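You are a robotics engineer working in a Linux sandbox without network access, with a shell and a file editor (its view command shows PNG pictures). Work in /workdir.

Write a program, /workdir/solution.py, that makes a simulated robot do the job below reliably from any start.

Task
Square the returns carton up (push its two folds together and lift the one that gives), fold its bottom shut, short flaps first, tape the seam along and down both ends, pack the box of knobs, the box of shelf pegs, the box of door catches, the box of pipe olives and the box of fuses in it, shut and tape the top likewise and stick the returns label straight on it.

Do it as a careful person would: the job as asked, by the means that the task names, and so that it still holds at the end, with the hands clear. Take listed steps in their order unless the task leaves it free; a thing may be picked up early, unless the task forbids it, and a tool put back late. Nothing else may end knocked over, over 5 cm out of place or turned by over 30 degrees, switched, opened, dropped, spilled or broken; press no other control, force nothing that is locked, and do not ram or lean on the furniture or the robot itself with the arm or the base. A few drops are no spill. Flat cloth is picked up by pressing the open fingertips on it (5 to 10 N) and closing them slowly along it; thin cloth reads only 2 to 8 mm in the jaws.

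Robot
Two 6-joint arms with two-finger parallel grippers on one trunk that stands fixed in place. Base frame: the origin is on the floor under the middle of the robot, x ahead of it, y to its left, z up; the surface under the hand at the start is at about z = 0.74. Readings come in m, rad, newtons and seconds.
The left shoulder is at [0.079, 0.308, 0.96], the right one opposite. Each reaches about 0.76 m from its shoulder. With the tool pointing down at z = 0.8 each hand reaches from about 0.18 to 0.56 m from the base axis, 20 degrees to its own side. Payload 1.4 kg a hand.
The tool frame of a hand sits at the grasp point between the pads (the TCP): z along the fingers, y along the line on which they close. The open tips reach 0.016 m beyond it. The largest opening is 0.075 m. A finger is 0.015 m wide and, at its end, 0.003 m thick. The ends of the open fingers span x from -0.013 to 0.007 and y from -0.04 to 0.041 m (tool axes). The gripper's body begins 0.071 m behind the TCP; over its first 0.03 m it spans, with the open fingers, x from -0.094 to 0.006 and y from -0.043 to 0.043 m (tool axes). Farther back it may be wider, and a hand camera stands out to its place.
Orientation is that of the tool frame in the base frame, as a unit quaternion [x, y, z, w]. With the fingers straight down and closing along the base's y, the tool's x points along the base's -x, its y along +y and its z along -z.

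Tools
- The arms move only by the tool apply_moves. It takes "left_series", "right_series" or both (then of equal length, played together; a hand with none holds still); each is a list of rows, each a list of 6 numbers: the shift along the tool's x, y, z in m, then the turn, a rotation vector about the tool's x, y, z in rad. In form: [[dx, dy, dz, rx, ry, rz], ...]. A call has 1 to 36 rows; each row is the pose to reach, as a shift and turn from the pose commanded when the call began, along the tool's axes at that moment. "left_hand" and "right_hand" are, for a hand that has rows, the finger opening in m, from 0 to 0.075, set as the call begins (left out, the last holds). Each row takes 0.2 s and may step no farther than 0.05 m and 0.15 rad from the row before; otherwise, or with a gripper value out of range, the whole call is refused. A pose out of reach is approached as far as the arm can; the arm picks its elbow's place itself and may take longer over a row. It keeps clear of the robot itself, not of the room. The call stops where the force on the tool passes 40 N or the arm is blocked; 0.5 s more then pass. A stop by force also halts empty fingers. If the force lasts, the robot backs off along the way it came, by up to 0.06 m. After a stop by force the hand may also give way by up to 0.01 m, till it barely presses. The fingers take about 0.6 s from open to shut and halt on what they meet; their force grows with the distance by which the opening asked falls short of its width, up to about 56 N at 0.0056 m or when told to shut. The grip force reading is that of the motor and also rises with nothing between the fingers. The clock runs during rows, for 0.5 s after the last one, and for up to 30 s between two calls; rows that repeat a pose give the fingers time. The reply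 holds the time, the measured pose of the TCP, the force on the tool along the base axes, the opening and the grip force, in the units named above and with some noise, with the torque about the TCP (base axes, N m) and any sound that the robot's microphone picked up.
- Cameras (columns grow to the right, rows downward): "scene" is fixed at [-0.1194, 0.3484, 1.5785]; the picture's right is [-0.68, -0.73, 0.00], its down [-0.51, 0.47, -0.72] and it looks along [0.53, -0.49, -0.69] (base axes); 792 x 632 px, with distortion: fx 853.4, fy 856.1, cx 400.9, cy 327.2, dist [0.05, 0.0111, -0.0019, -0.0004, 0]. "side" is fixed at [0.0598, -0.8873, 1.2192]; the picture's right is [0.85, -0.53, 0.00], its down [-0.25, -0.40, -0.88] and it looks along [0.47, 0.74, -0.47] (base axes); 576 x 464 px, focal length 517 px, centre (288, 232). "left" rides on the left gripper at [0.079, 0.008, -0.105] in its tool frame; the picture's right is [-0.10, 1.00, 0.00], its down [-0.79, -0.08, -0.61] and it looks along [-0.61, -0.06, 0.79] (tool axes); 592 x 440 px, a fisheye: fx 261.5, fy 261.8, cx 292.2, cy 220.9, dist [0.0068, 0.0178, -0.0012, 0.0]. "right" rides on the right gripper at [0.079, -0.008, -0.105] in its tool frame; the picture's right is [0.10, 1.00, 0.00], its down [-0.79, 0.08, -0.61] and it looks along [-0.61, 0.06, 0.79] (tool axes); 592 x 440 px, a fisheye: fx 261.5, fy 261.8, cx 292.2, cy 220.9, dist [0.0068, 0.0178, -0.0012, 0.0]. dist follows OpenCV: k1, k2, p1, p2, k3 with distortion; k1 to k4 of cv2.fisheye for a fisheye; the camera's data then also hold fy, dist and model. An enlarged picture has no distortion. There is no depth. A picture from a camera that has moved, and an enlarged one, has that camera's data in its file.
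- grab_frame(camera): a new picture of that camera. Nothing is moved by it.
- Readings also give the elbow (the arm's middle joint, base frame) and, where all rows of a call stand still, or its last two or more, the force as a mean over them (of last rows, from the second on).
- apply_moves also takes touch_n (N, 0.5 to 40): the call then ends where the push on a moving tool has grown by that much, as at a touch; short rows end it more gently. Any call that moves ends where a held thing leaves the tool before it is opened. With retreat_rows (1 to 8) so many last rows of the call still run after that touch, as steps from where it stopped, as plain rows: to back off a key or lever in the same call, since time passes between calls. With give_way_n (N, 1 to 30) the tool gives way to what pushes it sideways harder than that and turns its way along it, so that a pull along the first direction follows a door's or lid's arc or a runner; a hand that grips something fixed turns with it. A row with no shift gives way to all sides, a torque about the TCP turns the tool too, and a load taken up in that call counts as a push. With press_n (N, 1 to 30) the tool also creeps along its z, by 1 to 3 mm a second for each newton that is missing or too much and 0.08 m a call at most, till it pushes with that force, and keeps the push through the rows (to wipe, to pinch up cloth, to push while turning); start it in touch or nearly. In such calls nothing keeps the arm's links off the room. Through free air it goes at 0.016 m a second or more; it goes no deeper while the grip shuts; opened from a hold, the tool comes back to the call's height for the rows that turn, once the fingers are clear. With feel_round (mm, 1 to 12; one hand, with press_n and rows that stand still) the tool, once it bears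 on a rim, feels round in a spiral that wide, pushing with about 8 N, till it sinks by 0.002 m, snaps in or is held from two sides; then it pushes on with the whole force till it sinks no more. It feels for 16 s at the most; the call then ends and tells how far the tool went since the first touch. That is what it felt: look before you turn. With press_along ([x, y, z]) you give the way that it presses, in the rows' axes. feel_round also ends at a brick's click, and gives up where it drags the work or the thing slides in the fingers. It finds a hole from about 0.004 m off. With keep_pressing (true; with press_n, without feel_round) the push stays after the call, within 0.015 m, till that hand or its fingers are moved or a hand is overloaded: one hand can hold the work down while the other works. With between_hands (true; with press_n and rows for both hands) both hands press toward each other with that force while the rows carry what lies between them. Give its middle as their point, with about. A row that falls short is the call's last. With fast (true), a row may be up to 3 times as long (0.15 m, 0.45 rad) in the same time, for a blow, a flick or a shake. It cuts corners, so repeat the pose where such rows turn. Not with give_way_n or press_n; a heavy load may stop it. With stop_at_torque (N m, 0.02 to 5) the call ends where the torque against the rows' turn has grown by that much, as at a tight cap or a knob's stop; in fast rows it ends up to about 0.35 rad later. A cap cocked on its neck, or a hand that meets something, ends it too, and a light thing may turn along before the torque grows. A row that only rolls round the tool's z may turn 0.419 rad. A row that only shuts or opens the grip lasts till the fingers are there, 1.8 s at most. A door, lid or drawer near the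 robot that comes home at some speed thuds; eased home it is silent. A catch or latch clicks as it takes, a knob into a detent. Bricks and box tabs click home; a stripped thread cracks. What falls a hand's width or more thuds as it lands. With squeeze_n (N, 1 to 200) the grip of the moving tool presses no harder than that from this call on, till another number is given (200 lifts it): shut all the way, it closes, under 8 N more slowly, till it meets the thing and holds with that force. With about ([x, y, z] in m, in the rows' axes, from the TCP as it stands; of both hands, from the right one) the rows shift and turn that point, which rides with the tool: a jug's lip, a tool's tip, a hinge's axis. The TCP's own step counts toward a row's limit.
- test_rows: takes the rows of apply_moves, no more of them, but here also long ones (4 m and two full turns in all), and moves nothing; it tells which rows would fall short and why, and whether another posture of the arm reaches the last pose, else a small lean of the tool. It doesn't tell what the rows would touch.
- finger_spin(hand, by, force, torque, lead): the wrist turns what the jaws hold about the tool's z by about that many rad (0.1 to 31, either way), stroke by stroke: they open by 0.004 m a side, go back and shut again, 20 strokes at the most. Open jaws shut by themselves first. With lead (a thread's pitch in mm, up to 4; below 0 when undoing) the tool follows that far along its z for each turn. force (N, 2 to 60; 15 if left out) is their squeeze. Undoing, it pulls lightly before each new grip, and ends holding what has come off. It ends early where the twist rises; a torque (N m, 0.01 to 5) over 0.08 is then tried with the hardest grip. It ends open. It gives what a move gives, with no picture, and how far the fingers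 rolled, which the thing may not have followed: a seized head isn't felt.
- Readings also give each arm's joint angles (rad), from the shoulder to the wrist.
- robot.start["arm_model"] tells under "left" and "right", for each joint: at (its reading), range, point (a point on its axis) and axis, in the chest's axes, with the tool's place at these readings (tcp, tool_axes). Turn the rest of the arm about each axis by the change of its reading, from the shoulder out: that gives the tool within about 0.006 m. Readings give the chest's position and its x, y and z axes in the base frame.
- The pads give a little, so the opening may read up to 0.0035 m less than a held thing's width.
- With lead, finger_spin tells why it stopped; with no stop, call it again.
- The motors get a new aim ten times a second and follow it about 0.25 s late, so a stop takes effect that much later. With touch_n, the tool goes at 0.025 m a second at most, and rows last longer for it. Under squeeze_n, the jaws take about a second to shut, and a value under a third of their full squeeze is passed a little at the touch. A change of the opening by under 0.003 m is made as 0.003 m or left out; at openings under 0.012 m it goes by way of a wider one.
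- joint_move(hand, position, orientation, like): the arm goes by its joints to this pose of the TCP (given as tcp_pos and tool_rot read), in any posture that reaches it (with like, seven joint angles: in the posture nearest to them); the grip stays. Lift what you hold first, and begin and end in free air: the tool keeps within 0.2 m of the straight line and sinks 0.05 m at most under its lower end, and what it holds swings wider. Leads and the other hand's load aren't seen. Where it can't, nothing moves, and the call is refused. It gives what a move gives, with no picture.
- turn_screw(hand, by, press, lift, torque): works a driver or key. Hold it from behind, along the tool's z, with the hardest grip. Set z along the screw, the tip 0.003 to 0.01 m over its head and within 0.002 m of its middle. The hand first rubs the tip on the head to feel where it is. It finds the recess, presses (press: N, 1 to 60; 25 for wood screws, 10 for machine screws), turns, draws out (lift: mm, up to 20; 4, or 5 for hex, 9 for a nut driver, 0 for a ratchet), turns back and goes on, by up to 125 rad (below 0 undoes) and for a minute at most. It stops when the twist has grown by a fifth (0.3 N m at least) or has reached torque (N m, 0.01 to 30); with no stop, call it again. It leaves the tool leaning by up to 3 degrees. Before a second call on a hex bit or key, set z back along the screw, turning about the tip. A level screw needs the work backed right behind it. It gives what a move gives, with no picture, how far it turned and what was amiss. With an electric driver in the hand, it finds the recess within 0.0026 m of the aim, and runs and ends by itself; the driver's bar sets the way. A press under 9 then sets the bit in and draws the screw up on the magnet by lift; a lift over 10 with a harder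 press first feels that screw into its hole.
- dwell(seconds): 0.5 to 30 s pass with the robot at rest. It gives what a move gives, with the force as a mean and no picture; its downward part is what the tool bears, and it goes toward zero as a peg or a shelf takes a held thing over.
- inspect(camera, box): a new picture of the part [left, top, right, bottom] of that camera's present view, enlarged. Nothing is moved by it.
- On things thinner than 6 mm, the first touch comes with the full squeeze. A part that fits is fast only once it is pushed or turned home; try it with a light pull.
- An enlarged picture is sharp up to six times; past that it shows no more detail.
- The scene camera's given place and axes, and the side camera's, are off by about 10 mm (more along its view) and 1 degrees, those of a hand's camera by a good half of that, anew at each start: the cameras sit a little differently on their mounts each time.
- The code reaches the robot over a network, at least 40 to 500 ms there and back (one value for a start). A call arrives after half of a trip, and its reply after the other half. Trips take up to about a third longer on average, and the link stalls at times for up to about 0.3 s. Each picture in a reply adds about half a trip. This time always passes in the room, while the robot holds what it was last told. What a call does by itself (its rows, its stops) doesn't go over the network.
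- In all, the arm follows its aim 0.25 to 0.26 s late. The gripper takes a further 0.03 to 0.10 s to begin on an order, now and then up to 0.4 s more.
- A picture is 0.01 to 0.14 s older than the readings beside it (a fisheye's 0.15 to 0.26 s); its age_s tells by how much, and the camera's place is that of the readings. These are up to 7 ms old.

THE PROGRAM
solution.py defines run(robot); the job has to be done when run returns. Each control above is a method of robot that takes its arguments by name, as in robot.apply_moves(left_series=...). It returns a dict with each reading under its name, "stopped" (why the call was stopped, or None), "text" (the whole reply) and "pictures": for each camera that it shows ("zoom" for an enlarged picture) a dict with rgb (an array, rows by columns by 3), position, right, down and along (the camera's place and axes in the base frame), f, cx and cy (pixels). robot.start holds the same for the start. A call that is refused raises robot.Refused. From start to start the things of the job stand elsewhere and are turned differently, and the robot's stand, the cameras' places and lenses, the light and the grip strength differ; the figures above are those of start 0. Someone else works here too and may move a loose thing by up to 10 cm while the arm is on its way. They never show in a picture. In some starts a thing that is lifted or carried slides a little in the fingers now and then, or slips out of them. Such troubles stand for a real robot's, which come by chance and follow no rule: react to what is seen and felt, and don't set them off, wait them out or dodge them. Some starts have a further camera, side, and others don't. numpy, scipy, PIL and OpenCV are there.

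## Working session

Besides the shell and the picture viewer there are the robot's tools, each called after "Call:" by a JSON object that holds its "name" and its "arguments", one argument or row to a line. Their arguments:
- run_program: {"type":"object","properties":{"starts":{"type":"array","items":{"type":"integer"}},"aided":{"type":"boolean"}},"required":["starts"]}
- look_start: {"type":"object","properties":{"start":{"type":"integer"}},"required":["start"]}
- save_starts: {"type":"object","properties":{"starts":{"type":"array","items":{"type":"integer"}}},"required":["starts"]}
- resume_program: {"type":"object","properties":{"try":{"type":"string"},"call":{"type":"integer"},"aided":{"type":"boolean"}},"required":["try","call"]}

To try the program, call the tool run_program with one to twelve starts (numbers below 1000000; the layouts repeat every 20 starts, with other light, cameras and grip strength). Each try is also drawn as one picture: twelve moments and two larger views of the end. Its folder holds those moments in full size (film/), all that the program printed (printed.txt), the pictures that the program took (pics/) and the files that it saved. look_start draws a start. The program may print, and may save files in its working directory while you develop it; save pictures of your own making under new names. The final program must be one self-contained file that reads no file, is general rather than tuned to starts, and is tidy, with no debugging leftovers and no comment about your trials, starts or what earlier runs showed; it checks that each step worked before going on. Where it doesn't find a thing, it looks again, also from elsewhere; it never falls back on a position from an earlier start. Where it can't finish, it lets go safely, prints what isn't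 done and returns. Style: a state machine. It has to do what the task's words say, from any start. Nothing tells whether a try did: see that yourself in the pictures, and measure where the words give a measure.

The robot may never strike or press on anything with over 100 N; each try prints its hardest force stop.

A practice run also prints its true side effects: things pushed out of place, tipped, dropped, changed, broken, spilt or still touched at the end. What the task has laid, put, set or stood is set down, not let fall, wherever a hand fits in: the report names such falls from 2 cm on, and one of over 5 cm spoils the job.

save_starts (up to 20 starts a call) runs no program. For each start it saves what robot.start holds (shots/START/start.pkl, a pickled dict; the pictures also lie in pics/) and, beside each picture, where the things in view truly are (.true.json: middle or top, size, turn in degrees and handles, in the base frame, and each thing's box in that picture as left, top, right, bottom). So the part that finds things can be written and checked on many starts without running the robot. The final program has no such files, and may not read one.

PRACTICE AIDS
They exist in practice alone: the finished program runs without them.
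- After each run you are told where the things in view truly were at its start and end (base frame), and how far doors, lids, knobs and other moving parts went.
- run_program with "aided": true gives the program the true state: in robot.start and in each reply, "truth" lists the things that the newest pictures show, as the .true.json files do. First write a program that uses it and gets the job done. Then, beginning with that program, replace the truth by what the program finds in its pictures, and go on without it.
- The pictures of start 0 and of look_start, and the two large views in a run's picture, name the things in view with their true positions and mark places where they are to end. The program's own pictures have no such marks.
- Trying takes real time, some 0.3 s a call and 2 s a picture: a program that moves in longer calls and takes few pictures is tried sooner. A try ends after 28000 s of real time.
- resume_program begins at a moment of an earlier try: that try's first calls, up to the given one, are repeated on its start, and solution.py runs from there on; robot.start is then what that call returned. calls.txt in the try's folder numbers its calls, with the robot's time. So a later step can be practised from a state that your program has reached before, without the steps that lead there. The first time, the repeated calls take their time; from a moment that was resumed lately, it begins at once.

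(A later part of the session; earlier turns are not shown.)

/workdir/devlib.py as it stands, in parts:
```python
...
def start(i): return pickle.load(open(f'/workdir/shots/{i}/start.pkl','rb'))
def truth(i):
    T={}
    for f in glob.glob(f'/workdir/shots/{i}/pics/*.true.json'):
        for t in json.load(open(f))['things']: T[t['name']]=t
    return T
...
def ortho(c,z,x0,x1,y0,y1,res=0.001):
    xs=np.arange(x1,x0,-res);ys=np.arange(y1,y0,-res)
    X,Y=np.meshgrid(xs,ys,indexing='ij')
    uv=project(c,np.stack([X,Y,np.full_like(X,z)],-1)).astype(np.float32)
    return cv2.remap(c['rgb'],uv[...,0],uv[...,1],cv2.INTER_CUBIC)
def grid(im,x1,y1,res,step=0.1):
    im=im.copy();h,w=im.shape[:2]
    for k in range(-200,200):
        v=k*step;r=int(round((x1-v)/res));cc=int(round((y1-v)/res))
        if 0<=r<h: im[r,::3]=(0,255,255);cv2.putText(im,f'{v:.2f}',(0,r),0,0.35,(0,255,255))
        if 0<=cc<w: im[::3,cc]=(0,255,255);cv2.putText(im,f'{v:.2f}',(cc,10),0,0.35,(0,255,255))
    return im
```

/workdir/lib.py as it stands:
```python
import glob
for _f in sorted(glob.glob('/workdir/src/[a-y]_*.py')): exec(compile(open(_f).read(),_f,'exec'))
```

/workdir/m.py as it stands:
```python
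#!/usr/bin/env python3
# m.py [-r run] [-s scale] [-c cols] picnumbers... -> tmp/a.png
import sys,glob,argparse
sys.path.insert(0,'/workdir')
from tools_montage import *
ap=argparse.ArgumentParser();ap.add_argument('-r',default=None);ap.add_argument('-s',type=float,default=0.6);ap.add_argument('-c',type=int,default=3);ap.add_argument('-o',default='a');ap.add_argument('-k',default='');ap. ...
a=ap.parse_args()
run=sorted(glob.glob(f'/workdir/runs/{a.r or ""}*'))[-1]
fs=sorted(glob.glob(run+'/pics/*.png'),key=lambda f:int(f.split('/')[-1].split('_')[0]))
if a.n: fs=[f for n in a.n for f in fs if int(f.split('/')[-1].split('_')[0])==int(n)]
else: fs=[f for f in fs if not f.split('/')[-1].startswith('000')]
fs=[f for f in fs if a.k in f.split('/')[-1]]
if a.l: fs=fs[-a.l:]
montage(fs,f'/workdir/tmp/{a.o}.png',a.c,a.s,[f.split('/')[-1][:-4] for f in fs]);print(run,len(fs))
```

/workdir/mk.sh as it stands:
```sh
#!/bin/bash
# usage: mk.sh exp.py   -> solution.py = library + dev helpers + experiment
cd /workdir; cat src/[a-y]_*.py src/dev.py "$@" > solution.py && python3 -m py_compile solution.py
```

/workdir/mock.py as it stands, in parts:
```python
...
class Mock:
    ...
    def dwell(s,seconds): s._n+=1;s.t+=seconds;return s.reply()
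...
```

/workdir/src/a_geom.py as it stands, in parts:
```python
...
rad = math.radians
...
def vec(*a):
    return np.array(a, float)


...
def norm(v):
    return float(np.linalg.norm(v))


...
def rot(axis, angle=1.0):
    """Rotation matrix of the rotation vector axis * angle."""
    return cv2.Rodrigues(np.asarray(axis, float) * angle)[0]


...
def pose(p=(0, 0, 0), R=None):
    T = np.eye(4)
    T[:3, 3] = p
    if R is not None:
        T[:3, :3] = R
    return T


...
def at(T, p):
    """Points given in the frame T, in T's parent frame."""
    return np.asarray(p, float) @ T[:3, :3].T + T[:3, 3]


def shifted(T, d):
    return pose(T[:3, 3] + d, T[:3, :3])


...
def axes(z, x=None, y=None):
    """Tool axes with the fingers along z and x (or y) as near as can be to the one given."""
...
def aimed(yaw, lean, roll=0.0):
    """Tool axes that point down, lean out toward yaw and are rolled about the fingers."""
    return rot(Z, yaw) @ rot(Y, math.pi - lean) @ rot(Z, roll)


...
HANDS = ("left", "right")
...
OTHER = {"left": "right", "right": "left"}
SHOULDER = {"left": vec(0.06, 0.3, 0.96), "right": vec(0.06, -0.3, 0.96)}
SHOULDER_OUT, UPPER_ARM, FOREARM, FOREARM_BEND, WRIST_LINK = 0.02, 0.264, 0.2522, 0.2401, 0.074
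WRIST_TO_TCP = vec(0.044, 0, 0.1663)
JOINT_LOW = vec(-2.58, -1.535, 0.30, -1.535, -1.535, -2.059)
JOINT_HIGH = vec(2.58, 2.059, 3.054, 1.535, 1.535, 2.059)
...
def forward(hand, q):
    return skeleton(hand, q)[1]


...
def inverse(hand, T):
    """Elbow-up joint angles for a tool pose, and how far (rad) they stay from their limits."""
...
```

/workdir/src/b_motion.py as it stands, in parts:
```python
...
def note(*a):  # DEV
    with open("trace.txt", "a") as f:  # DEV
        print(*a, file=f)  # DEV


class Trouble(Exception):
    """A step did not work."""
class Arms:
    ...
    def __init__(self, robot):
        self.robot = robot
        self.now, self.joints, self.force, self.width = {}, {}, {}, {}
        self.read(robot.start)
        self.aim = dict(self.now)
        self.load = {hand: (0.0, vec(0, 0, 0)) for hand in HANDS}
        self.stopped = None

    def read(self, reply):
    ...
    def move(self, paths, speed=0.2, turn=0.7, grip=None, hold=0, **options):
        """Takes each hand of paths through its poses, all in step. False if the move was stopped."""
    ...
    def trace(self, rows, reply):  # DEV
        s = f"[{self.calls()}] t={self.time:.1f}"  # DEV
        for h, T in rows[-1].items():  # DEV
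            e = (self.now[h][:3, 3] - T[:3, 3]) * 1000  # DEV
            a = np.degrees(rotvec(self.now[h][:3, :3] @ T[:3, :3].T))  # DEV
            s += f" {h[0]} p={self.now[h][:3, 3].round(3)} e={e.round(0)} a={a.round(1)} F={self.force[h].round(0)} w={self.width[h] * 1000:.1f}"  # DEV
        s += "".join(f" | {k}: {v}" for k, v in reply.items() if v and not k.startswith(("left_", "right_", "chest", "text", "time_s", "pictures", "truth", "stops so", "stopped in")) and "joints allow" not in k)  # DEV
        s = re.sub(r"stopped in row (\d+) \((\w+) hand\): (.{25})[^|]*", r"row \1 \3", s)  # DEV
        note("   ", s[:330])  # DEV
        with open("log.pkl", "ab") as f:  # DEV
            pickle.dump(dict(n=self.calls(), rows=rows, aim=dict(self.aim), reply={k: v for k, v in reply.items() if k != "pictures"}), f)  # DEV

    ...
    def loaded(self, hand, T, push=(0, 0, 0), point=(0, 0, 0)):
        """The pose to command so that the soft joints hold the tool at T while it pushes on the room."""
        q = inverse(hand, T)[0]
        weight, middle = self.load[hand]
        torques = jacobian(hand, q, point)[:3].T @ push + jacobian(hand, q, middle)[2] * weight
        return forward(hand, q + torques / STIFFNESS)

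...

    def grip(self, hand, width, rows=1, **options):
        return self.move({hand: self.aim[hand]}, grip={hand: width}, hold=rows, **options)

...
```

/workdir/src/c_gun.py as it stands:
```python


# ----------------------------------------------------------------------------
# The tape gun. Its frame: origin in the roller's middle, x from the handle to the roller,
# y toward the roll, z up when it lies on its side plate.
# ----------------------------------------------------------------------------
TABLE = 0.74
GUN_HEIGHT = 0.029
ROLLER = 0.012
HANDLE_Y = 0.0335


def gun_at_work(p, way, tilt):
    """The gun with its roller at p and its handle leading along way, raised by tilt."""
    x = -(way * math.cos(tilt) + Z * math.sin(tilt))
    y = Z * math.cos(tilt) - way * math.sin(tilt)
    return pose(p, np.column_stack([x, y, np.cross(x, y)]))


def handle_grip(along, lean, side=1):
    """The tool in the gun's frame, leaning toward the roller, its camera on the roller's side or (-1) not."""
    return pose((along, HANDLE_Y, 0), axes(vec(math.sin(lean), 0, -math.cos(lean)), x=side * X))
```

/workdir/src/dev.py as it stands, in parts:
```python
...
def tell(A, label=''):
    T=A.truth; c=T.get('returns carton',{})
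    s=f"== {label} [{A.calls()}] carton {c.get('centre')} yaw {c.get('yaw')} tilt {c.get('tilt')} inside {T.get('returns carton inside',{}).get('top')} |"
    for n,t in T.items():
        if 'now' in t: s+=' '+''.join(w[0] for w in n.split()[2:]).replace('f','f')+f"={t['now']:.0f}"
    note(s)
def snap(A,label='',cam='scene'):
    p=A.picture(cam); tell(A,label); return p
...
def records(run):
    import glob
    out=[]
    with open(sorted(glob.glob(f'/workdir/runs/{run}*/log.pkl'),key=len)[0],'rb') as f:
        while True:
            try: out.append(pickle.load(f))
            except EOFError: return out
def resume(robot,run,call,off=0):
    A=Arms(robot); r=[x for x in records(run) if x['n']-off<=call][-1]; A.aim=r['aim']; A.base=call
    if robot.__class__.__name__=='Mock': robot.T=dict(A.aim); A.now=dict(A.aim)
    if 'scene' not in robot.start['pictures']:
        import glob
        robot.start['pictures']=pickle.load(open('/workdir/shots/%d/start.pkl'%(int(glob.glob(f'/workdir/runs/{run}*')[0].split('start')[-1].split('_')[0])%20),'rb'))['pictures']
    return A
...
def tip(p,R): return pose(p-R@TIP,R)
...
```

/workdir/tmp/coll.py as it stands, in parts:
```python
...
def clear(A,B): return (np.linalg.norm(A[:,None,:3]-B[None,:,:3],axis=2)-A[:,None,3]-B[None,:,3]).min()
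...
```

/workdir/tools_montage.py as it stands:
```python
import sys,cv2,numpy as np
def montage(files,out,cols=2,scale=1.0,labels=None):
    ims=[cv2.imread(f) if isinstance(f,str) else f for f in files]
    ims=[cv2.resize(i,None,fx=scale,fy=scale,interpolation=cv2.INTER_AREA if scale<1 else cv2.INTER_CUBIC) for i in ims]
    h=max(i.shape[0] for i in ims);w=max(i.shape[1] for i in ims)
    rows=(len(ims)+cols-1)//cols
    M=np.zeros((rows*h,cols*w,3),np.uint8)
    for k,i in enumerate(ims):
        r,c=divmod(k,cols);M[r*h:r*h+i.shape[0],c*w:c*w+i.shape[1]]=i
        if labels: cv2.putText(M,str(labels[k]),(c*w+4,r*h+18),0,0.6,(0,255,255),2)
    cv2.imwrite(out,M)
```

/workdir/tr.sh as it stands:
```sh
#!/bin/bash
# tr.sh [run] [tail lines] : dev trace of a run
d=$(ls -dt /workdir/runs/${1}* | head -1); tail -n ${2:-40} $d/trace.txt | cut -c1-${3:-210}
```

View /workdir/tmp/a.png

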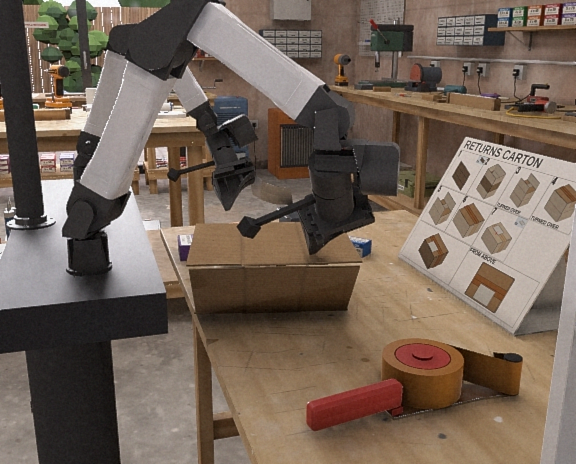

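```bash
cd /workdir; cat > tmp/lay.py <<'E'
import sys; sys.path.insert(0,'/workdir')
from devlib import *
col={'box of knobs':(160,60,200),'box of shelf pegs':(0,200,0),'box of door catches':(255,140,0),'box of pipe olives':(0,120,255),'box of fuses':(255,255,0),'returns label':(255,255,255)}
ims=[];res=0.0031
def px(p): return (int((0.38-p[1])/res),int((0.85-p[0])/res))
for i in range(20):
    s=start(i);T=truth(i)
    im=ortho(s['pictures']['scene'],0.74,0.1,0.85,-0.83,0.38,res)
    im=(im*0.75).astype(np.uint8)
    def rect(c,yaw,a0,a1,b,k):
        u=np.array([np.cos(np.radians(yaw)),np.sin(np.radians(yaw))]);v=np.array([-u[1],u[0]]);c=np.array(c[:2])
        cv2.polylines(im,[np.array([px(c+u*a+v*bb) for a,bb in((a0,-b),(a1,-b),(a1,b),(a0,b))])],True,k,1,cv2.LINE_AA)
    for n,k in col.items():
        if n in T: t=T[n];rect(t['centre'],t['yaw'],-t['size'][0]/2,t['size'][0]/2,t['size'][1]/2,k)
    c=T['returns carton'];rect(c['centre'],c['yaw'],-0.12,0.29,0.1375,(255,0,0))
    im=grid(im,0.85,0.38,res,0.2);cv2.putText(im,str(i),(350,235),0,0.7,(255,255,0),2);ims.append(im)
cv2.imwrite('/workdir/tmp/a.png',np.vstack([np.hstack(ims[r*4:r*4+4]) for r in range(5)])[:,:,::-1])
E
python3 tmp/lay.py
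```

```text
(no output)
```

View /workdir/tmp/a.png

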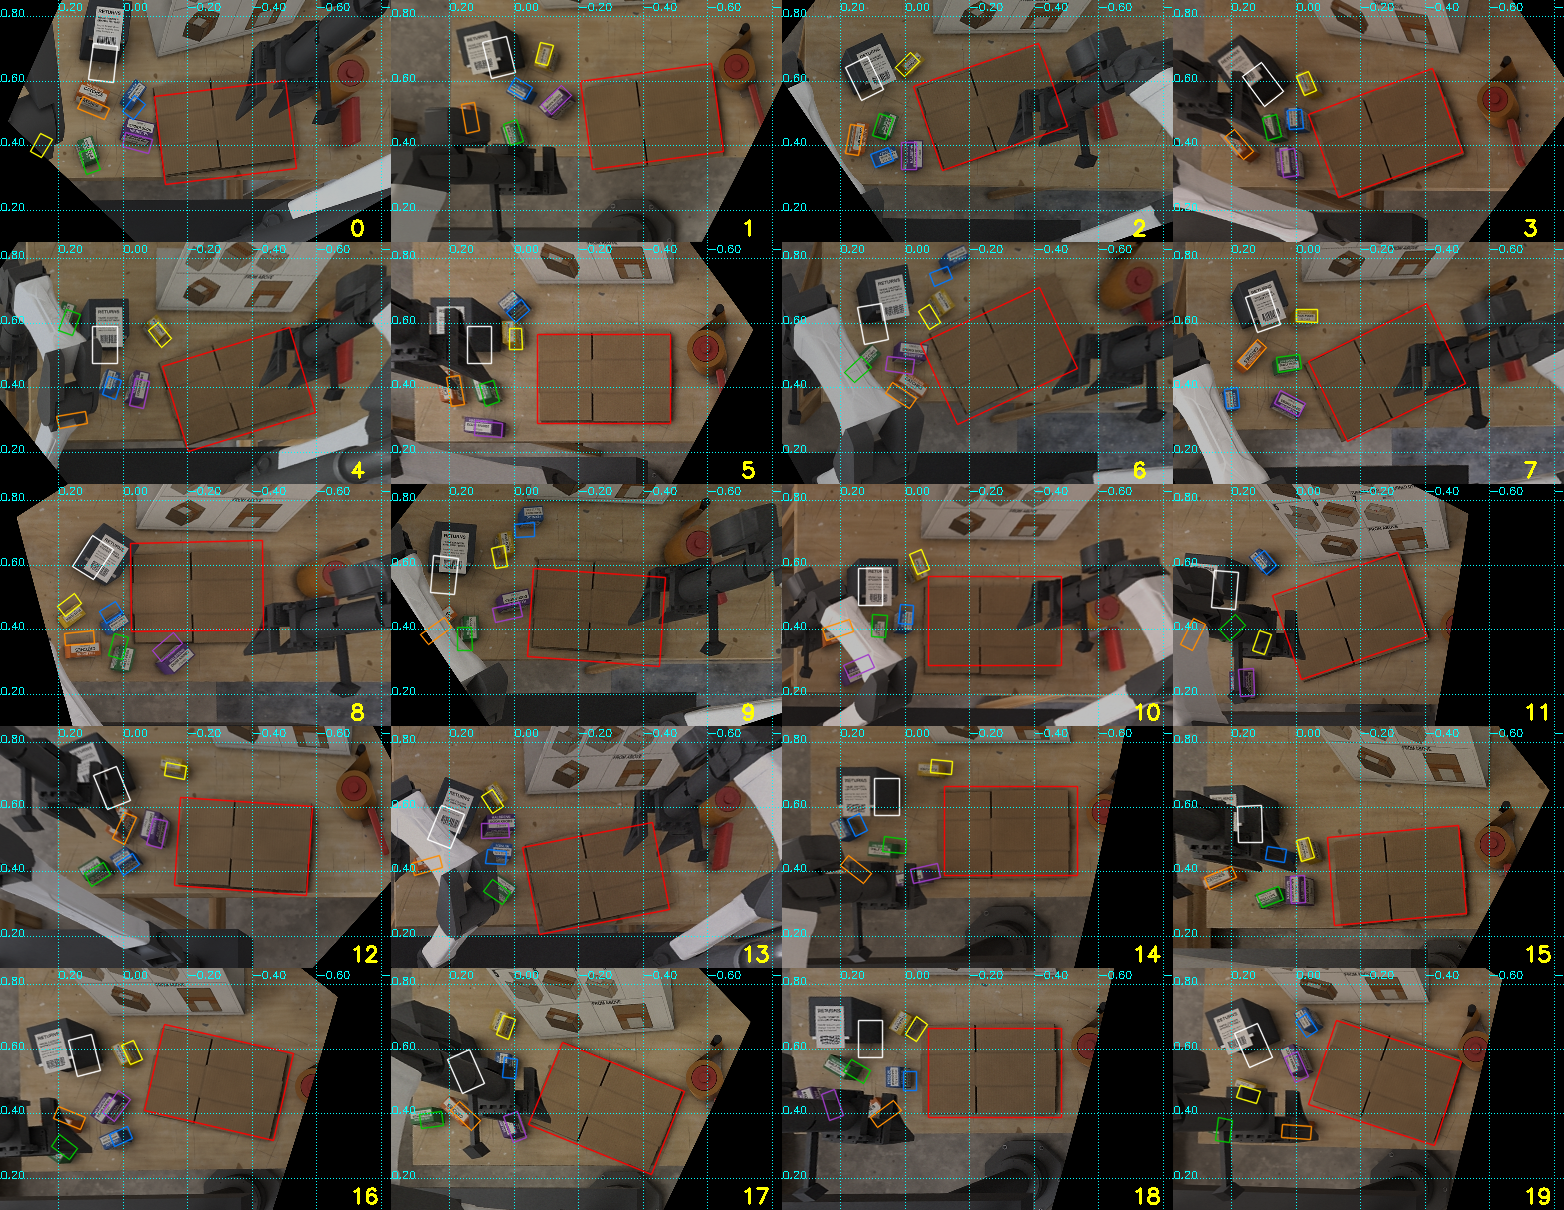

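```bash
cd /workdir
cat > src/c_room.py <<'E'


# ----------------------------------------------------------------------------
# Keeping clear. The arms are chains of balls, the things in the room are blocks.
# ----------------------------------------------------------------------------
TABLE = 0.74
TIP = vec(0, 0, 0.016)
HAND_BALLS = np.array([(-0.044, 0, -0.166, 0.036), (-0.044, 0, -0.128, 0.034), (-0.044, 0, -0.092, 0.036),
                       (0.085, 0, -0.115, 0.022), (0.05, 0, -0.11, 0.011), (0.02, 0, -0.105, 0.011)]
                      + [(x, y, -0.083, 0.02) for x in (-0.076, -0.012) for y in (-0.026, 0.026)])
FINGER_BALLS = np.array([(-0.003, 0.002, 0.009, 0.007), (-0.006, 0.004, -0.006, 0.009), (-0.008, 0.007, -0.026, 0.012),
                         (-0.01, 0.01, -0.052, 0.016), (-0.032, 0.008, -0.036, 0.014), (-0.052, 0.01, -0.056, 0.018)])
UPPER, FORE, WRIST, BODY, FINGERS = slice(0, 6), slice(6, 11), slice(11, 13), slice(13, 23), slice(23, 35)
NO_BALLS = np.zeros((0, 4))


def block(T, *size):
    """A block round the origin of T."""
    return T, vec(*size) / 2


def balls_of(hand, Q, width, held=NO_BALLS):
    """Middles and radii of the balls of an arm, and of what it holds, for rows of joint angles."""
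    Q = np.atleast_2d(Q)
    out = np.column_stack([np.cos(Q[:, 0]), np.sin(Q[:, 0]), 0 * Q[:, 0]])
    across = np.cross(Z, out)

    def link(a):
        return out * np.sin(a)[:, None] + Z * np.cos(a)[:, None]

    pitch = Q[:, 1:4].sum(1)
    shoulder = SHOULDER[hand] + SHOULDER_OUT * out
    elbow = shoulder + UPPER_ARM * link(Q[:, 1])
    wrist = elbow + FOREARM * link(Q[:, 1] + Q[:, 2] - FOREARM_BEND)
    centre = wrist + WRIST_LINK * link(pitch)
    under = link(pitch + math.pi / 2)
    c5, s5, c6, s6 = (f(Q[:, i])[:, None] for i in (4, 5) for f in (np.cos, np.sin))
    z, side = c5 * link(pitch) - s5 * across, s5 * link(pitch) + c5 * across
    R = np.stack([c6 * under + s6 * side, c6 * side - s6 * under, z], 1)
    finger = FINGER_BALLS + (0, width / 2, 0, 0)
    tool = np.vstack([HAND_BALLS, finger, finger * (1, -1, 1, 1), held])
    arm = [shoulder + (elbow - shoulder) * s for s in np.linspace(0, 1, 6)]
    arm += [elbow + (wrist - elbow) * s for s in np.linspace(0.2, 1, 5)]
    arm += [centre - 0.062 * under, (wrist + centre) / 2 - 0.03 * under]
    middles = np.concatenate([np.stack(arm, 1), centre[:, None] + (tool[:, :3] + WRIST_TO_TCP) @ R], 1)
    return middles, np.concatenate([[0.042] * 6, [0.038] * 5, [0.036] * 2, tool[:, 3]])


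def off_blocks(P, blocks):
    """Distance from points to the nearest of some blocks, below zero inside."""
    least = np.full(P.shape[:-1], np.inf)
    for T, half in blocks:
        d = np.abs((P - T[:3, 3]) @ T[:3, :3]) - half
        least = np.minimum(least, np.linalg.norm(np.maximum(d, 0), axis=-1) + np.minimum(d.max(-1), 0))
    return least


def off_balls(P, radii, middles, sizes):
    """For each posture, the least gap between two sets of balls."""
    d = np.linalg.norm(P[:, :, None] - middles[:, None], axis=-1) - radii[:, None] - sizes
    return d.min((1, 2))


class Room:
    """What is known to stand in the way."""

    def __init__(self):
        self.things = {"robot": [block(pose((0.03, 0, 0.6)), 0.24, 0.9, 0.58), block(pose((-0.05, 0, 1.2)), 0.1, 0.1, 1)],
                       "table": [block(pose((0.7, 0, TABLE - 0.1)), 1.2, 3, 0.2)]}

    def blocks(self, but=()):
        return [b for name, blocks in self.things.items() if name not in but for b in blocks]

    def clearance(self, hand, Q, width, held=NO_BALLS, other=None, touching=()):
        """The least gap of each posture. The fingers and what they hold may meet the things named in touching."""
        P, radii = balls_of(hand, Q, width, held)
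        moving = slice(FORE.start - 3, None)
        least = (off_blocks(P[:, moving], self.blocks(touching)) - radii[moving]).min(1)
        if touching:
            arm = slice(moving.start, FINGERS.start)
            touched = [b for name in touching for b in self.things.get(name, [])]
            least = np.minimum(least, (off_blocks(P[:, arm], touched) - radii[arm]).min(1))
        least = np.minimum(least, off_balls(P[:, BODY.start:], radii[BODY.start:], P[:, :4], radii[:4]))
        if len(held):
            ends = slice(FINGERS.stop, None)
            least = np.minimum(least, off_balls(P[:, ends], radii[ends], P[:, :FORE.stop], radii[:FORE.stop]))
        if other is not None:
            least = np.minimum(least, off_balls(P, radii, *other))
        return least


def joint_line(a, b, step=0.04):
    return np.linspace(a, b, 2 + int(np.abs(b - a).max() / step))


def route(start, goal, clearance, margin):
    """Corners of a way through joint space that keeps the margin, but for near its two ends; or None."""
    ends = np.array([start, goal])
    at_ends = np.minimum(clearance(ends) - 0.002, margin)
    weight = vec(1, 1, 0.8, 0.5, 0.4, 0.25)

    def length(a, b):
        return np.linalg.norm((a - b) * weight, axis=-1)

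    def free(a, b):
        Q = joint_line(a, b)
        need = np.minimum(margin, (at_ends + 0.06 * length(Q[:, None], ends)).min(1))
        return bool((clearance(Q) >= need).all())

    if free(start, goal):
        return [start, goal]
    rng = np.random.default_rng(0)
    trees = [([start], [-1]), ([goal], [-1])]

    def branch(tree, i):
        return [] if i < 0 else branch(tree, tree[1][i]) + [tree[0][i]]

    for turn in range(1500):
        grown, other = trees[turn % 2], trees[1 - turn % 2]
        wish = ends[rng.integers(2)] + rng.normal(size=6) * rng.choice([0.15, 0.4, 0.9])
        wish = np.clip(wish, JOINT_LOW + 0.08, JOINT_HIGH - (0.08, 0.08, 0.08, 0.08, 0.2, 0.08))
        i = int(np.argmin(length(np.array(grown[0]), wish)))
        new = grown[0][i] + (wish - grown[0][i]) * min(1.0, 0.4 / length(wish, grown[0][i]))
        if not free(grown[0][i], new):
            continue
        grown[0].append(new)
        grown[1].append(i)
        j = int(np.argmin(length(np.array(other[0]), new)))
        if free(new, other[0][j]):
            way = branch(grown, len(grown[0]) - 1) + branch(other, j)[::-1]
            way = way if turn % 2 == 0 else way[::-1]
            for _ in range(40):
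                if len(way) < 3:
                    break
                i, j = np.sort(rng.choice(len(way) - 1, 2, replace=False))
                a, b = (way[k] + (way[k + 1] - way[k]) * rng.choice([0, rng.random(), 1]) for k in (i, j))
                if free(a, b):
                    way = way[:i + 1] + [a, b] + way[j + 1:]
                    way = [q for k, q in enumerate(way) if k == 0 or length(q, way[k - 1]) > 1e-9]
            return way
    return None
E
git init -q . 2>/dev/null; mv src/c_gun.py src/d_gun.py; sed -i '/^TABLE = /d' src/d_gun.py; sed -i '/^TIP=vec/d' src/dev.py
python3 - <<'E'
s=open('/workdir/src/b_motion.py').read()
s=s.replace('''        self.load = {''','''        self.room = Room()
        self.held = {hand: NO_BALLS for hand in HANDS}
        self.load = {''')
s=s.replace('''    def grip(self, hand, width''','''    def clearance(self, hand, Q, width=None, touching=(), other=True):
        """The least gap of each of some postures, with the other arm as it stands or in the pose given."""
        partner = OTHER[hand]
        if other is not None:
            q = self.joints[partner] if other is True else inverse(partner, other)[0]
            other = balls_of(partner, q, self.width[partner], self.held[partner])
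        width = self.width[hand] if width is None else width
        return self.room.clearance(hand, Q, width, self.held[hand], other, touching)

    def rate(self, hand, poses, **how):
        """How well the arm can take these poses: about its least gap, in m, or below zero."""
        found = [inverse(hand, T) for T in poses]
        spare = min(margin for _, margin in found)
        if spare < 0.03:
            return spare - 1
        gaps = self.clearance(hand, np.array([q for q, _ in found]), **how)
        return min(gaps.min(), 0.1 * spare)

    def travel(self, hand, T, width=None, margin=0.025, speed=0.24):
        """Goes to a pose through free air, round whatever is in the way."""
        widest = max(self.width[hand], width or 0)
        start, goal = inverse(hand, self.aim[hand])[0], inverse(hand, T)[0]
        for margin in (margin, margin / 2):
            way = route(start, goal, lambda Q: self.clearance(hand, Q, widest), margin)
            if way:
                break
        else:
            raise Trouble(f"the {hand} arm finds no free way")
        path = [self.loaded(hand, forward(hand, q)) for a, b in zip(way, way[1:]) for q in joint_line(a, b)[1:]]
        if not self.move({hand: path or T}, speed=speed, grip=None if width is None else {hand: width}):
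            raise Trouble(f"the {hand} arm met something on its way")

    def grip(self, hand, width''')
open('/workdir/src/b_motion.py','w').write(s)
E
cat > tmp/t1.py <<'E'
import sys,time; sys.path.insert(0,'/workdir')
from lib import *
q=vec(-0.4,0.5,1.5,0.6,0.5,-0.8);P,r=balls_of('left',q,0.0)
print(P[0,23].round(4),at(forward('left',q),FINGER_BALLS[0,:3]).round(4),P.shape)
R=Room();R.things['c']=[block(pose((0.42,-0.2,0.88)),0.17,0.24,0.28)]
a=inverse('right',pose((0.4,-0.45,0.85),aimed(0,0.3)))[0];b=inverse('right',pose((0.38,0.02,0.85),aimed(0.7,0.5)))[0]
t=time.time();w=route(a,b,lambda Q:R.clearance('right',Q,0.07),0.025);print(time.time()-t,np.round(w,2))
E
python3 tmp/t1.py; python3 -c "
import sys; sys.path.insert(0,'.')
from lib import *
exec(open('src/dev.py').read())
r=[x for x in records('010') if x['n']==33][0];print(r['aim'],r['reply']['left_gripper_width'])"; grep -o "box of[^;]*;\|returns label[^;]*;" runs/010*/*.txt | tail -6
```

```text
[0.459  0.0134 0.9451] [0.459  0.0134 0.9451] (1, 35, 3)
0.08465838432312012 [[-0.42  0.38  1.89  0.6  -0.12 -0.41]
 [-0.39  0.33  1.86  0.6  -0.05 -0.38]
 [-0.19  0.01  1.7   0.61  0.37 -0.23]
 [ 0.74  0.26  1.36  0.33  0.11  0.4 ]
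 [ 1.09  0.35  1.23  0.23  0.01  0.64]
 [ 0.79  0.51  1.75  0.39  0.04  0.08]]
{'left': array([[-0.98371247, -0.01459116,  0.17915598,  0.36077489],
       [-0.14356046,  0.66355824, -0.73422125,  0.11043962],
       [-0.10816729, -0.74798232, -0.65484524,  0.84611012],
       [ 0.        ,  0.        ,  0.        ,  1.        ]]), 'right': array([[-0.92835162, -0.08971398,  0.3607141 ,  0.4182    ],
       [ 0.12727733,  0.83504732,  0.53525364, -0.2166    ],
       [-0.34923308,  0.54281431, -0.76379898,  0.9491    ],
       [ 0.        ,  0.        ,  0.        ,  1.        ]])} 0.0
```

```bash
cd /workdir; cat >> src/dev.py <<'E'
BOXES=['box of knobs','box of shelf pegs','box of door catches','box of pipe olives','box of fuses']
def true_room(A,T):
    for n in BOXES:
        if n in T: A.room.things[n]=[block(pose(T[n]['centre'],rot(Z,rad(T[n]['yaw']))),*T[n]['size'])]
    if 'returns label' in T:
        t=T['returns label'];A.room.things['feeder']=[block(pose(vec(*t['centre'][:2],0.778),rot(Z,rad(t['yaw'])))@pose((0,0.012,0)),0.12,0.15,0.076)]
def start5(A):
    import pickle,json,glob
    T={}
    for f in glob.glob('/workdir/shots/5/pics/*.true.json'):
        for t in json.load(open(f))['things']: T[t['name']]=t
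    true_room(A,T)
    A.room.things['card']=[block(pose((0.8,-0.3,0.9)),0.24,0.5,0.32)]
    G0=pose(R=rot(Z,rad(10))); G0[:3,3]=vec(0.36,-0.649,0.769)-at(G0,(-0.235,0.0335,0))
    A.room.things['gun']=[block(G0@pose((-0.14,0.05,0)),0.31,0.125,0.058)]
    return G0
def best(cands,score):
    s=[score(c) for c in cands];i=int(np.argmax(s));return cands[i],s[i]
E
cat > exp/e10.py <<'E'
def run(robot):
    A=resume(robot,'010',33); start5(A)
    A.robot.dwell(seconds=2); snap(A,'now','side'); true_room(A,A.truth)
    K0=pose((0.387,-0.169,0.827),rot(Z,rad(-103)))@pose((0.012,0,0))
    A.room.things['carton']=[block(K0,0.26,0.275,0.174)]
    def K(s,th):
        h=0.74+0.1375*abs(math.sin(th))+0.087*abs(math.cos(th))
        return pose(vec(*(K0[:2,3]*(1-s)+vec(0.45,-0.2)*s),h),rot(Z,rad(-103+20*s))@rot(X,-th))
    up=vec(0,0,0.015)
    path=[K0,shifted(K0,up*1.5),shifted(K(1,0),up*1.5)]+[shifted(K(1,t),up*1.5) for t in np.linspace(0,math.pi/2,12)[1:]]+[K(1,math.pi/2)]
    def L(c,k,off=0): return k@tip(vec(-0.122-off,0,0.01),rot(Y,c[1])@axes(X,y=Z*c[0]))
    def R(c,k,off=0): return tip(at(k,(0.124+off,0,0.01)),aimed(*c))
    def sc(h,f,c):
        r=[]
        for k in path[::2]:
            A.room.things['carton']=[block(k,0.24,0.275,0.174)]
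            r.append(A.rate(h,[f(c,k)],touching=('carton',),other=None,width=0.06 if h=='left' else 0))
            if r[-1]<0: break
        return min(r)
    cl,s=best([(a,rad(b)) for a in(1,-1) for b in(0,)],lambda c:sc('left',L,c));note('left',cl,s)
    cr,s=best([(rad(y),rad(l),rad(r)) for y in range(20,100,10) for l in range(30,91,15) for r in range(-180,180,45)],lambda c:sc('right',R,c));note('right',np.degrees(cr),s)
    A.room.things['carton']=[block(K0,0.26,0.275,0.174)]
    A.travel('right',R(cr,K0,0.035),0);A.travel('left',L(cl,K0,0.035),0.06)
    def both(k,F): return A.loaded('left',L(cl,k),k[:3,0]*F-Z*0,TIP),A.loaded('right',R(cr,k),-k[:3,0]*F,TIP)
    def go(ks,F=6,**o):
        P=[both(k,F) for k in ks];return A.move({'left':[p[0] for p in P],'right':[p[1] for p in P]},**o)
    go([K0],0,speed=0.06);go([K0],speed=0.06);snap(A,'squeezed','side')
    go(path[1:3],speed=0.08);snap(A,'lifted','side')
    go(path[3:-1],speed=0.08,turn=0.5);snap(A,'turned','side')
    go(path[-1:],speed=0.04);go(path[-1:],0,speed=0.04)
    A.move({'left':L(cl,path[-1],0.04),'right':R(cr,path[-1],0.04)},speed=0.08);snap(A,'stood','side');snap(A,'stood')
E
./mk.sh exp/e10.py && time python3 mock.py 5; head -5 tmp/mock/trace.txt
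```

```text
!!!!!! REACH call 10 {'left': (-1.08, 21, array([-0.52,  1.05,  1.96, -1.43,  0.95,  3.14]))}
!!!!!! REACH call 12 {'left': (-1.08, 2, array([-0.52,  1.13,  1.92, -1.47,  0.95,  3.14]))}
!!!!!! REACH call 13 {'left': (-1.08, 2, array([-0.5 ,  1.13,  1.93, -1.49,  0.95,  3.14]))}
!!!!!! REACH call 14 {'left': (-1.08, 2, array([-0.41,  1.11,  2.03, -1.57,  1.04,  3.14]))}
sim time 22.300000000000004 calls 16
== now [34] carton [0.425, -0.195, 0.742] yaw -90.0 tilt 0 inside [0.38, -0.195, 0.828] | lbf=0 fbf=0 lw=2 bbf=0 rbf=-0 bw=178 ltf=0 ftf=0
left (-1, 0.0) -0.014999999999999944
right [  70.   60. -180.] 0.03912456878039741
    [35] t=6.1 r p=[ 0.344 -0.349  0.845] e=[ 0. -0.  0.] a=[-0. -0. -0.] F=[0 0 0] w=0.0
    [36] t=8.4 l p=[ 0.423 -0.012  0.837] e=[-0. -0.  0.] a=[-0. -0. -0.] F=[0 0 0] w=60.0
real	0m1.270s
user	0m1.374s
sys	0m0.083s
```

```bash
cd /workdir; python3 - <<'E'
s=open('exp/e10.py').read()
s=s.replace("rot(Y,c[1])@axes(X,y=Z*c[0])","rot(X,c[0])@axes(X,y=Z)")
s=s.replace("if r[-1]<0: break","if r[-1]<-0.5: break")
s=s.replace("cl,s=best([(a,rad(b)) for a in(1,-1) for b in(0,)]","note([(a,round(sc('left',L,(rad(a),)),3)) for a in range(-180,180,20)])\n    cl,s=best([(rad(a),) for a in range(-180,180,10)]")
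open('exp/e10.py','w').write(s)
E
./mk.sh exp/e10.py && python3 mock.py 5; head -4 tmp/mock/trace.txt | sed 's/np.float64//g'
```

```text
sim time 23.300000000000004 calls 16
== now [34] carton [0.425, -0.195, 0.742] yaw -90.0 tilt 0 inside [0.38, -0.195, 0.828] | lbf=0 fbf=0 lw=2 bbf=0 rbf=-0 bw=178 ltf=0 ftf=0
[(-180, -1.083), (-160, -1.02), (-140, -1.242), (-120, -1.035), (-100, (-0.015)), (-80, (-0.011)), (-60, (-0.033)), (-40, (-0.033)), (-20, -0.987), (0, -1.026), (20, -1.043), (40, -1.21), (60, -1.559), (80, -1.908), (100, -1.908), (120, -1.559), (140, -1.21), (160, -1.146)]
left (-1.5707963267948966,) -0.010000000000088057
right [  70.   60. -180.] 0.03912456878039741
```

Call:
{"name": "resume_program", "arguments": {
  "try": "010_start5",
  "call": 33,
  "aided": true
}}

```text
start 5: the program ran to its end; ended at 98 s after 16 calls; force stops 0; side effects: none; picture: runs/014_start5/film.png
truly, at the start (base frame, m): returns carton middle [0.425, -0.195, 0.742], turned -90.0 degrees; box of knobs middle [0.269, 0.078, 0.758], turned -95.0 degrees; returns carton inside top [0.38, -0.195, 0.828], turned -90.0 degrees; box of shelf pegs middle [0.381, 0.075, 0.755], turned -163.0 degrees; box of door catches middle [0.388, 0.18, 0.757], turned 10.0 degrees; box of pipe olives middle [0.635, -0.014, 0.756], turned 130.0 degrees; box of fuses middle [0.55, -0.007, 0.754], turned 2.0 degrees; returns label middle [0.53, 0.105, 0.815], turned -90.0 degrees; returns carton left bottom flap middle [0.335, -0.16, 0.749], turned to 0.0 degrees (shut 90.0, open 0.0); returns carton front bottom flap middle [0.331, -0.195, 0.742], turned to 0.0 degrees (shut 90.0, open 0.0); returns carton left wall middle [0.425, -0.16, 0.749], turned to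 2.0 degrees (shut 90.0, open 0.0); returns carton back bottom flap middle [0.331, -0.365, 0.752], turned to 0.0 degrees (shut 90.0, open 0.0); returns carton right bottom flap middle [0.335, -0.4, 0.745], turned to -0.0 degrees (shut 90.0, open 0.0); returns carton back wall middle [0.425, -0.365, 0.752], turned to 178.0 degrees (shut 90.0, open 0.0); returns carton left top flap middle [0.515, -0.16, 0.749], turned to 0.0 degrees (shut 90.0, open 0.0); returns carton front top flap middle [0.519, -0.195, 0.742], turned to 0.0 degrees (shut 90.0, open 0.0)
truly, at the end (base frame, m): returns carton middle [0.389, -0.089, 0.742], turned -81.0 degrees; box of knobs middle [0.269, 0.079, 0.758], turned -95.0 degrees; box of shelf pegs middle [0.378, 0.078, 0.755], turned -162.0 degrees; box of door catches middle [0.388, 0.18, 0.757], turned 10.0 degrees; box of pipe olives middle [0.635, -0.014, 0.756], turned 130.0 degrees; box of fuses middle [0.559, 0.026, 0.754], turned -2.0 degrees; returns label middle [0.535, 0.083, 0.815], turned -159.0 degrees; returns carton left top flap middle [0.469, -0.017, 0.802], turned to 1.8 degrees (shut 90.0, open 0.0); returns carton left wall middle [0.38, -0.03, 0.803], turned to 43.1 degrees (shut 90.0, open 0.0); returns carton front top flap middle [0.482, -0.074, 0.742], turned to 0.3 degrees (shut 90.0, open 0.0); returns carton right top flap middle [0.506, -0.256, 0.8], turned to -0.5 degrees (shut 90.0, open 0.0); returns carton right wall middle [0.418, -0.27, 0.8], turned to 43.1 degrees (shut 90.0, open 0.0); returns carton left bottom flap middle [0.291, -0.044, 0.803], turned to -0.0 degrees (shut 90.0, open 0.0); returns carton back top flap middle [0.501, -0.197, 0.861], turned to 1.5 degrees (shut 90.0, open 0.0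); returns carton back wall middle [0.408, -0.211, 0.862], turned to 136.9 degrees (shut 90.0, open 0.0); label feeder middle [0.554, 0.107, 0.777], turned -92.0 degrees
truly, parts that move: returns carton left bottom flap turns from 90 (shut) to 0 (open) degrees: 0 at the start, 0 to 0 on the way, -0 at the end; returns carton front bottom flap turns from 90 (shut) to 0 (open) degrees: 0 at the start, 0 to 0 on the way, 0 at the end; returns carton left wall turns from 90 (shut) to 0 (open) degrees: 2 at the start, 2 to 130.1 on the way, 43.1 at the end; returns carton back bottom flap turns from 90 (shut) to 0 (open) degrees: 0 at the start, 0 to 0.1 on the way, 0.1 at the end; returns carton right bottom flap turns from 90 (shut) to 0 (open) degrees: -0 at the start, -0 to -0 on the way, -0 at the end; returns carton back wall turns from 90 (shut) to 0 (open) degrees: 178 at the start, 49.9 to 178 on the way, 136.9 at the end; returns carton left top flap turns from 90 (shut) to 0 (open) degrees: 0 at the start, 0 to 1.8 on the way, 1.8 at the end; returns carton front top flap turns from 90 (shut) to 0 (open) degrees: 0 at the start, 0 to 2.3 on the way, 0.3 at the end
```

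```bash
cd /workdir; ./tr.sh 014 60 | grep -v float64; ./m.py -r 014 -s 0.8 -c 3 -l 6
```

```text
== now [35] carton [0.387, -0.169, 0.742] yaw -103.0 tilt 0 inside None | bw=102 btf=-0 bbf=0 rw=78 rtf=-0 lbf=0 lw=78 ltf=1 rbf=-0
left (-0.8726646259971648,) 0.007364275025579548
right [  70.   60. -180.] 0.03912456878039741
    [36] t=74.6 r p=[ 0.345 -0.351  0.844] e=[ 1. -2. -1.] a=[-1.7 -0.8  0.9] F=[1. 0. 0.] w=0.0
    [37] t=82.2 l p=[ 0.428 -0.02   0.871] e=[ 4. -8. 34.] a=[ -3.4 -10.1  -0.8] F=[-5.  1.  6.] w=60.5
    [38] t=83.6 l p=[ 0.434 -0.042  0.873] e=[19.  5. 36.] a=[ -4.  -10.    2.3] F=[0. 2. 6.] w=60.5 r p=[ 0.349 -0.317  0.84 ] e=[-2. -2. -5.] a=[-0.2  0.4  0.1] F=[ 1. -2. -1.] w=0.0
    [39] t=84.7 l p=[ 0.43  -0.048  0.873] e=[27. 10. 34.] a=[-4.4 -9.9  4.2] F=[-1.  6.  5.] w=60.5 r p=[ 0.347 -0.309  0.841] e=[-1. -5. -8.] a=[-1.8  0.3  0.1] F=[-1. -3. -2.] w=0.0
== squeezed [40] carton [0.386, -0.146, 0.762] yaw -105.0 tilt 9 inside None | rw=63 lw=63 rtf=-0 ltf=1 rbf=-0 lbf=0 bw=117 btf=-0 ftf=0
    [41] t=87.8 l p=[ 0.434 -0.073  0.884] e=[ 9.  2. 16.] a=[-1.9 -5.4  0.4] F=[2. 1. 1.] w=60.5 r p=[ 0.452 -0.325  0.866] e=[-1. -6. -2.] a=[-1.7 -0.5 -0.2] F=[-2.  0.  0.] w=0.0
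== lifted [42] carton [0.425, -0.162, 0.773] yaw -81.0 tilt 15 inside [0.377, -0.146, 0.857] | rw=50 lw=50 rtf=-0 ltf=1 rbf=-0 bw=130 lbf=0 btf=-0 bbf=0
    [43] t=93.2 l p=[ 0.444 -0.078  0.937] e=[ 4. -5. 32.] a=[-2.9 -6.5  0.4] F=[-0. -0.  5.] w=60.1 r p=[ 0.466 -0.321  0.918] e=[ 2. -2.  9.] a=[-0.3 -1.1 -0.2] F=[ 0. -0.  2.] w=0.0
== turned [44] carton [0.401, -0.138, 0.742] yaw -80.0 tilt 0 inside None | rw=68 rtf=-0 ltf=1 btf=4 lw=68 bw=112 rbf=-0 lbf=-0 bbf=0 ftf=0
    [45] t=94.9 l p=[ 0.448 -0.079  0.931] e=[ 9. -6. 48.] a=[-4.7 -9.9  0.8] F=[-2. -2.  7.] w=60.1 r p=[ 0.472 -0.323  0.915] e=[ 8. -5. 28.] a=[ 2.5 -4.  -1.7] F=[ 1. -1.  5.] w=0.0
    [46] t=96.3 l p=[ 0.446 -0.068  0.897] e=[ 3. -6. 19.] a=[-2.  -4.9  0.1] F=[ 1. -2.  1.] w=60.5 r p=[ 0.471 -0.332  0.891] e=[1. 3. 6.] a=[ 0.3 -0.8  0.4] F=[-0.  1.  0.] w=0.0
    [47] t=97.7 l p=[ 0.437 -0.023  0.87 ] e=[-2. -1. -8.] a=[0.5 0.5 0. ] F=[ 1. -1. -1.] w=60.5 r p=[ 0.476 -0.37   0.888] e=[1. 4. 3.] a=[-0.  -0.4  0. ] F=[-2.  3.  0.] w=0.0
== stood [48] carton [0.389, -0.089, 0.742] yaw -81.0 tilt 0 inside None | ltf=2 lw=43 ftf=0 rtf=-0 rw=43 lbf=-0 btf=2 bw=137 rbf=-0
== stood [49] carton [0.389, -0.089, 0.742] yaw -81.0 tilt 0 inside None | ltf=2 lw=43 ftf=0 rtf=-0 rw=43 lbf=-0 btf=2 bw=137 rbf=-0
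/workdir/runs/014_start5 6
```

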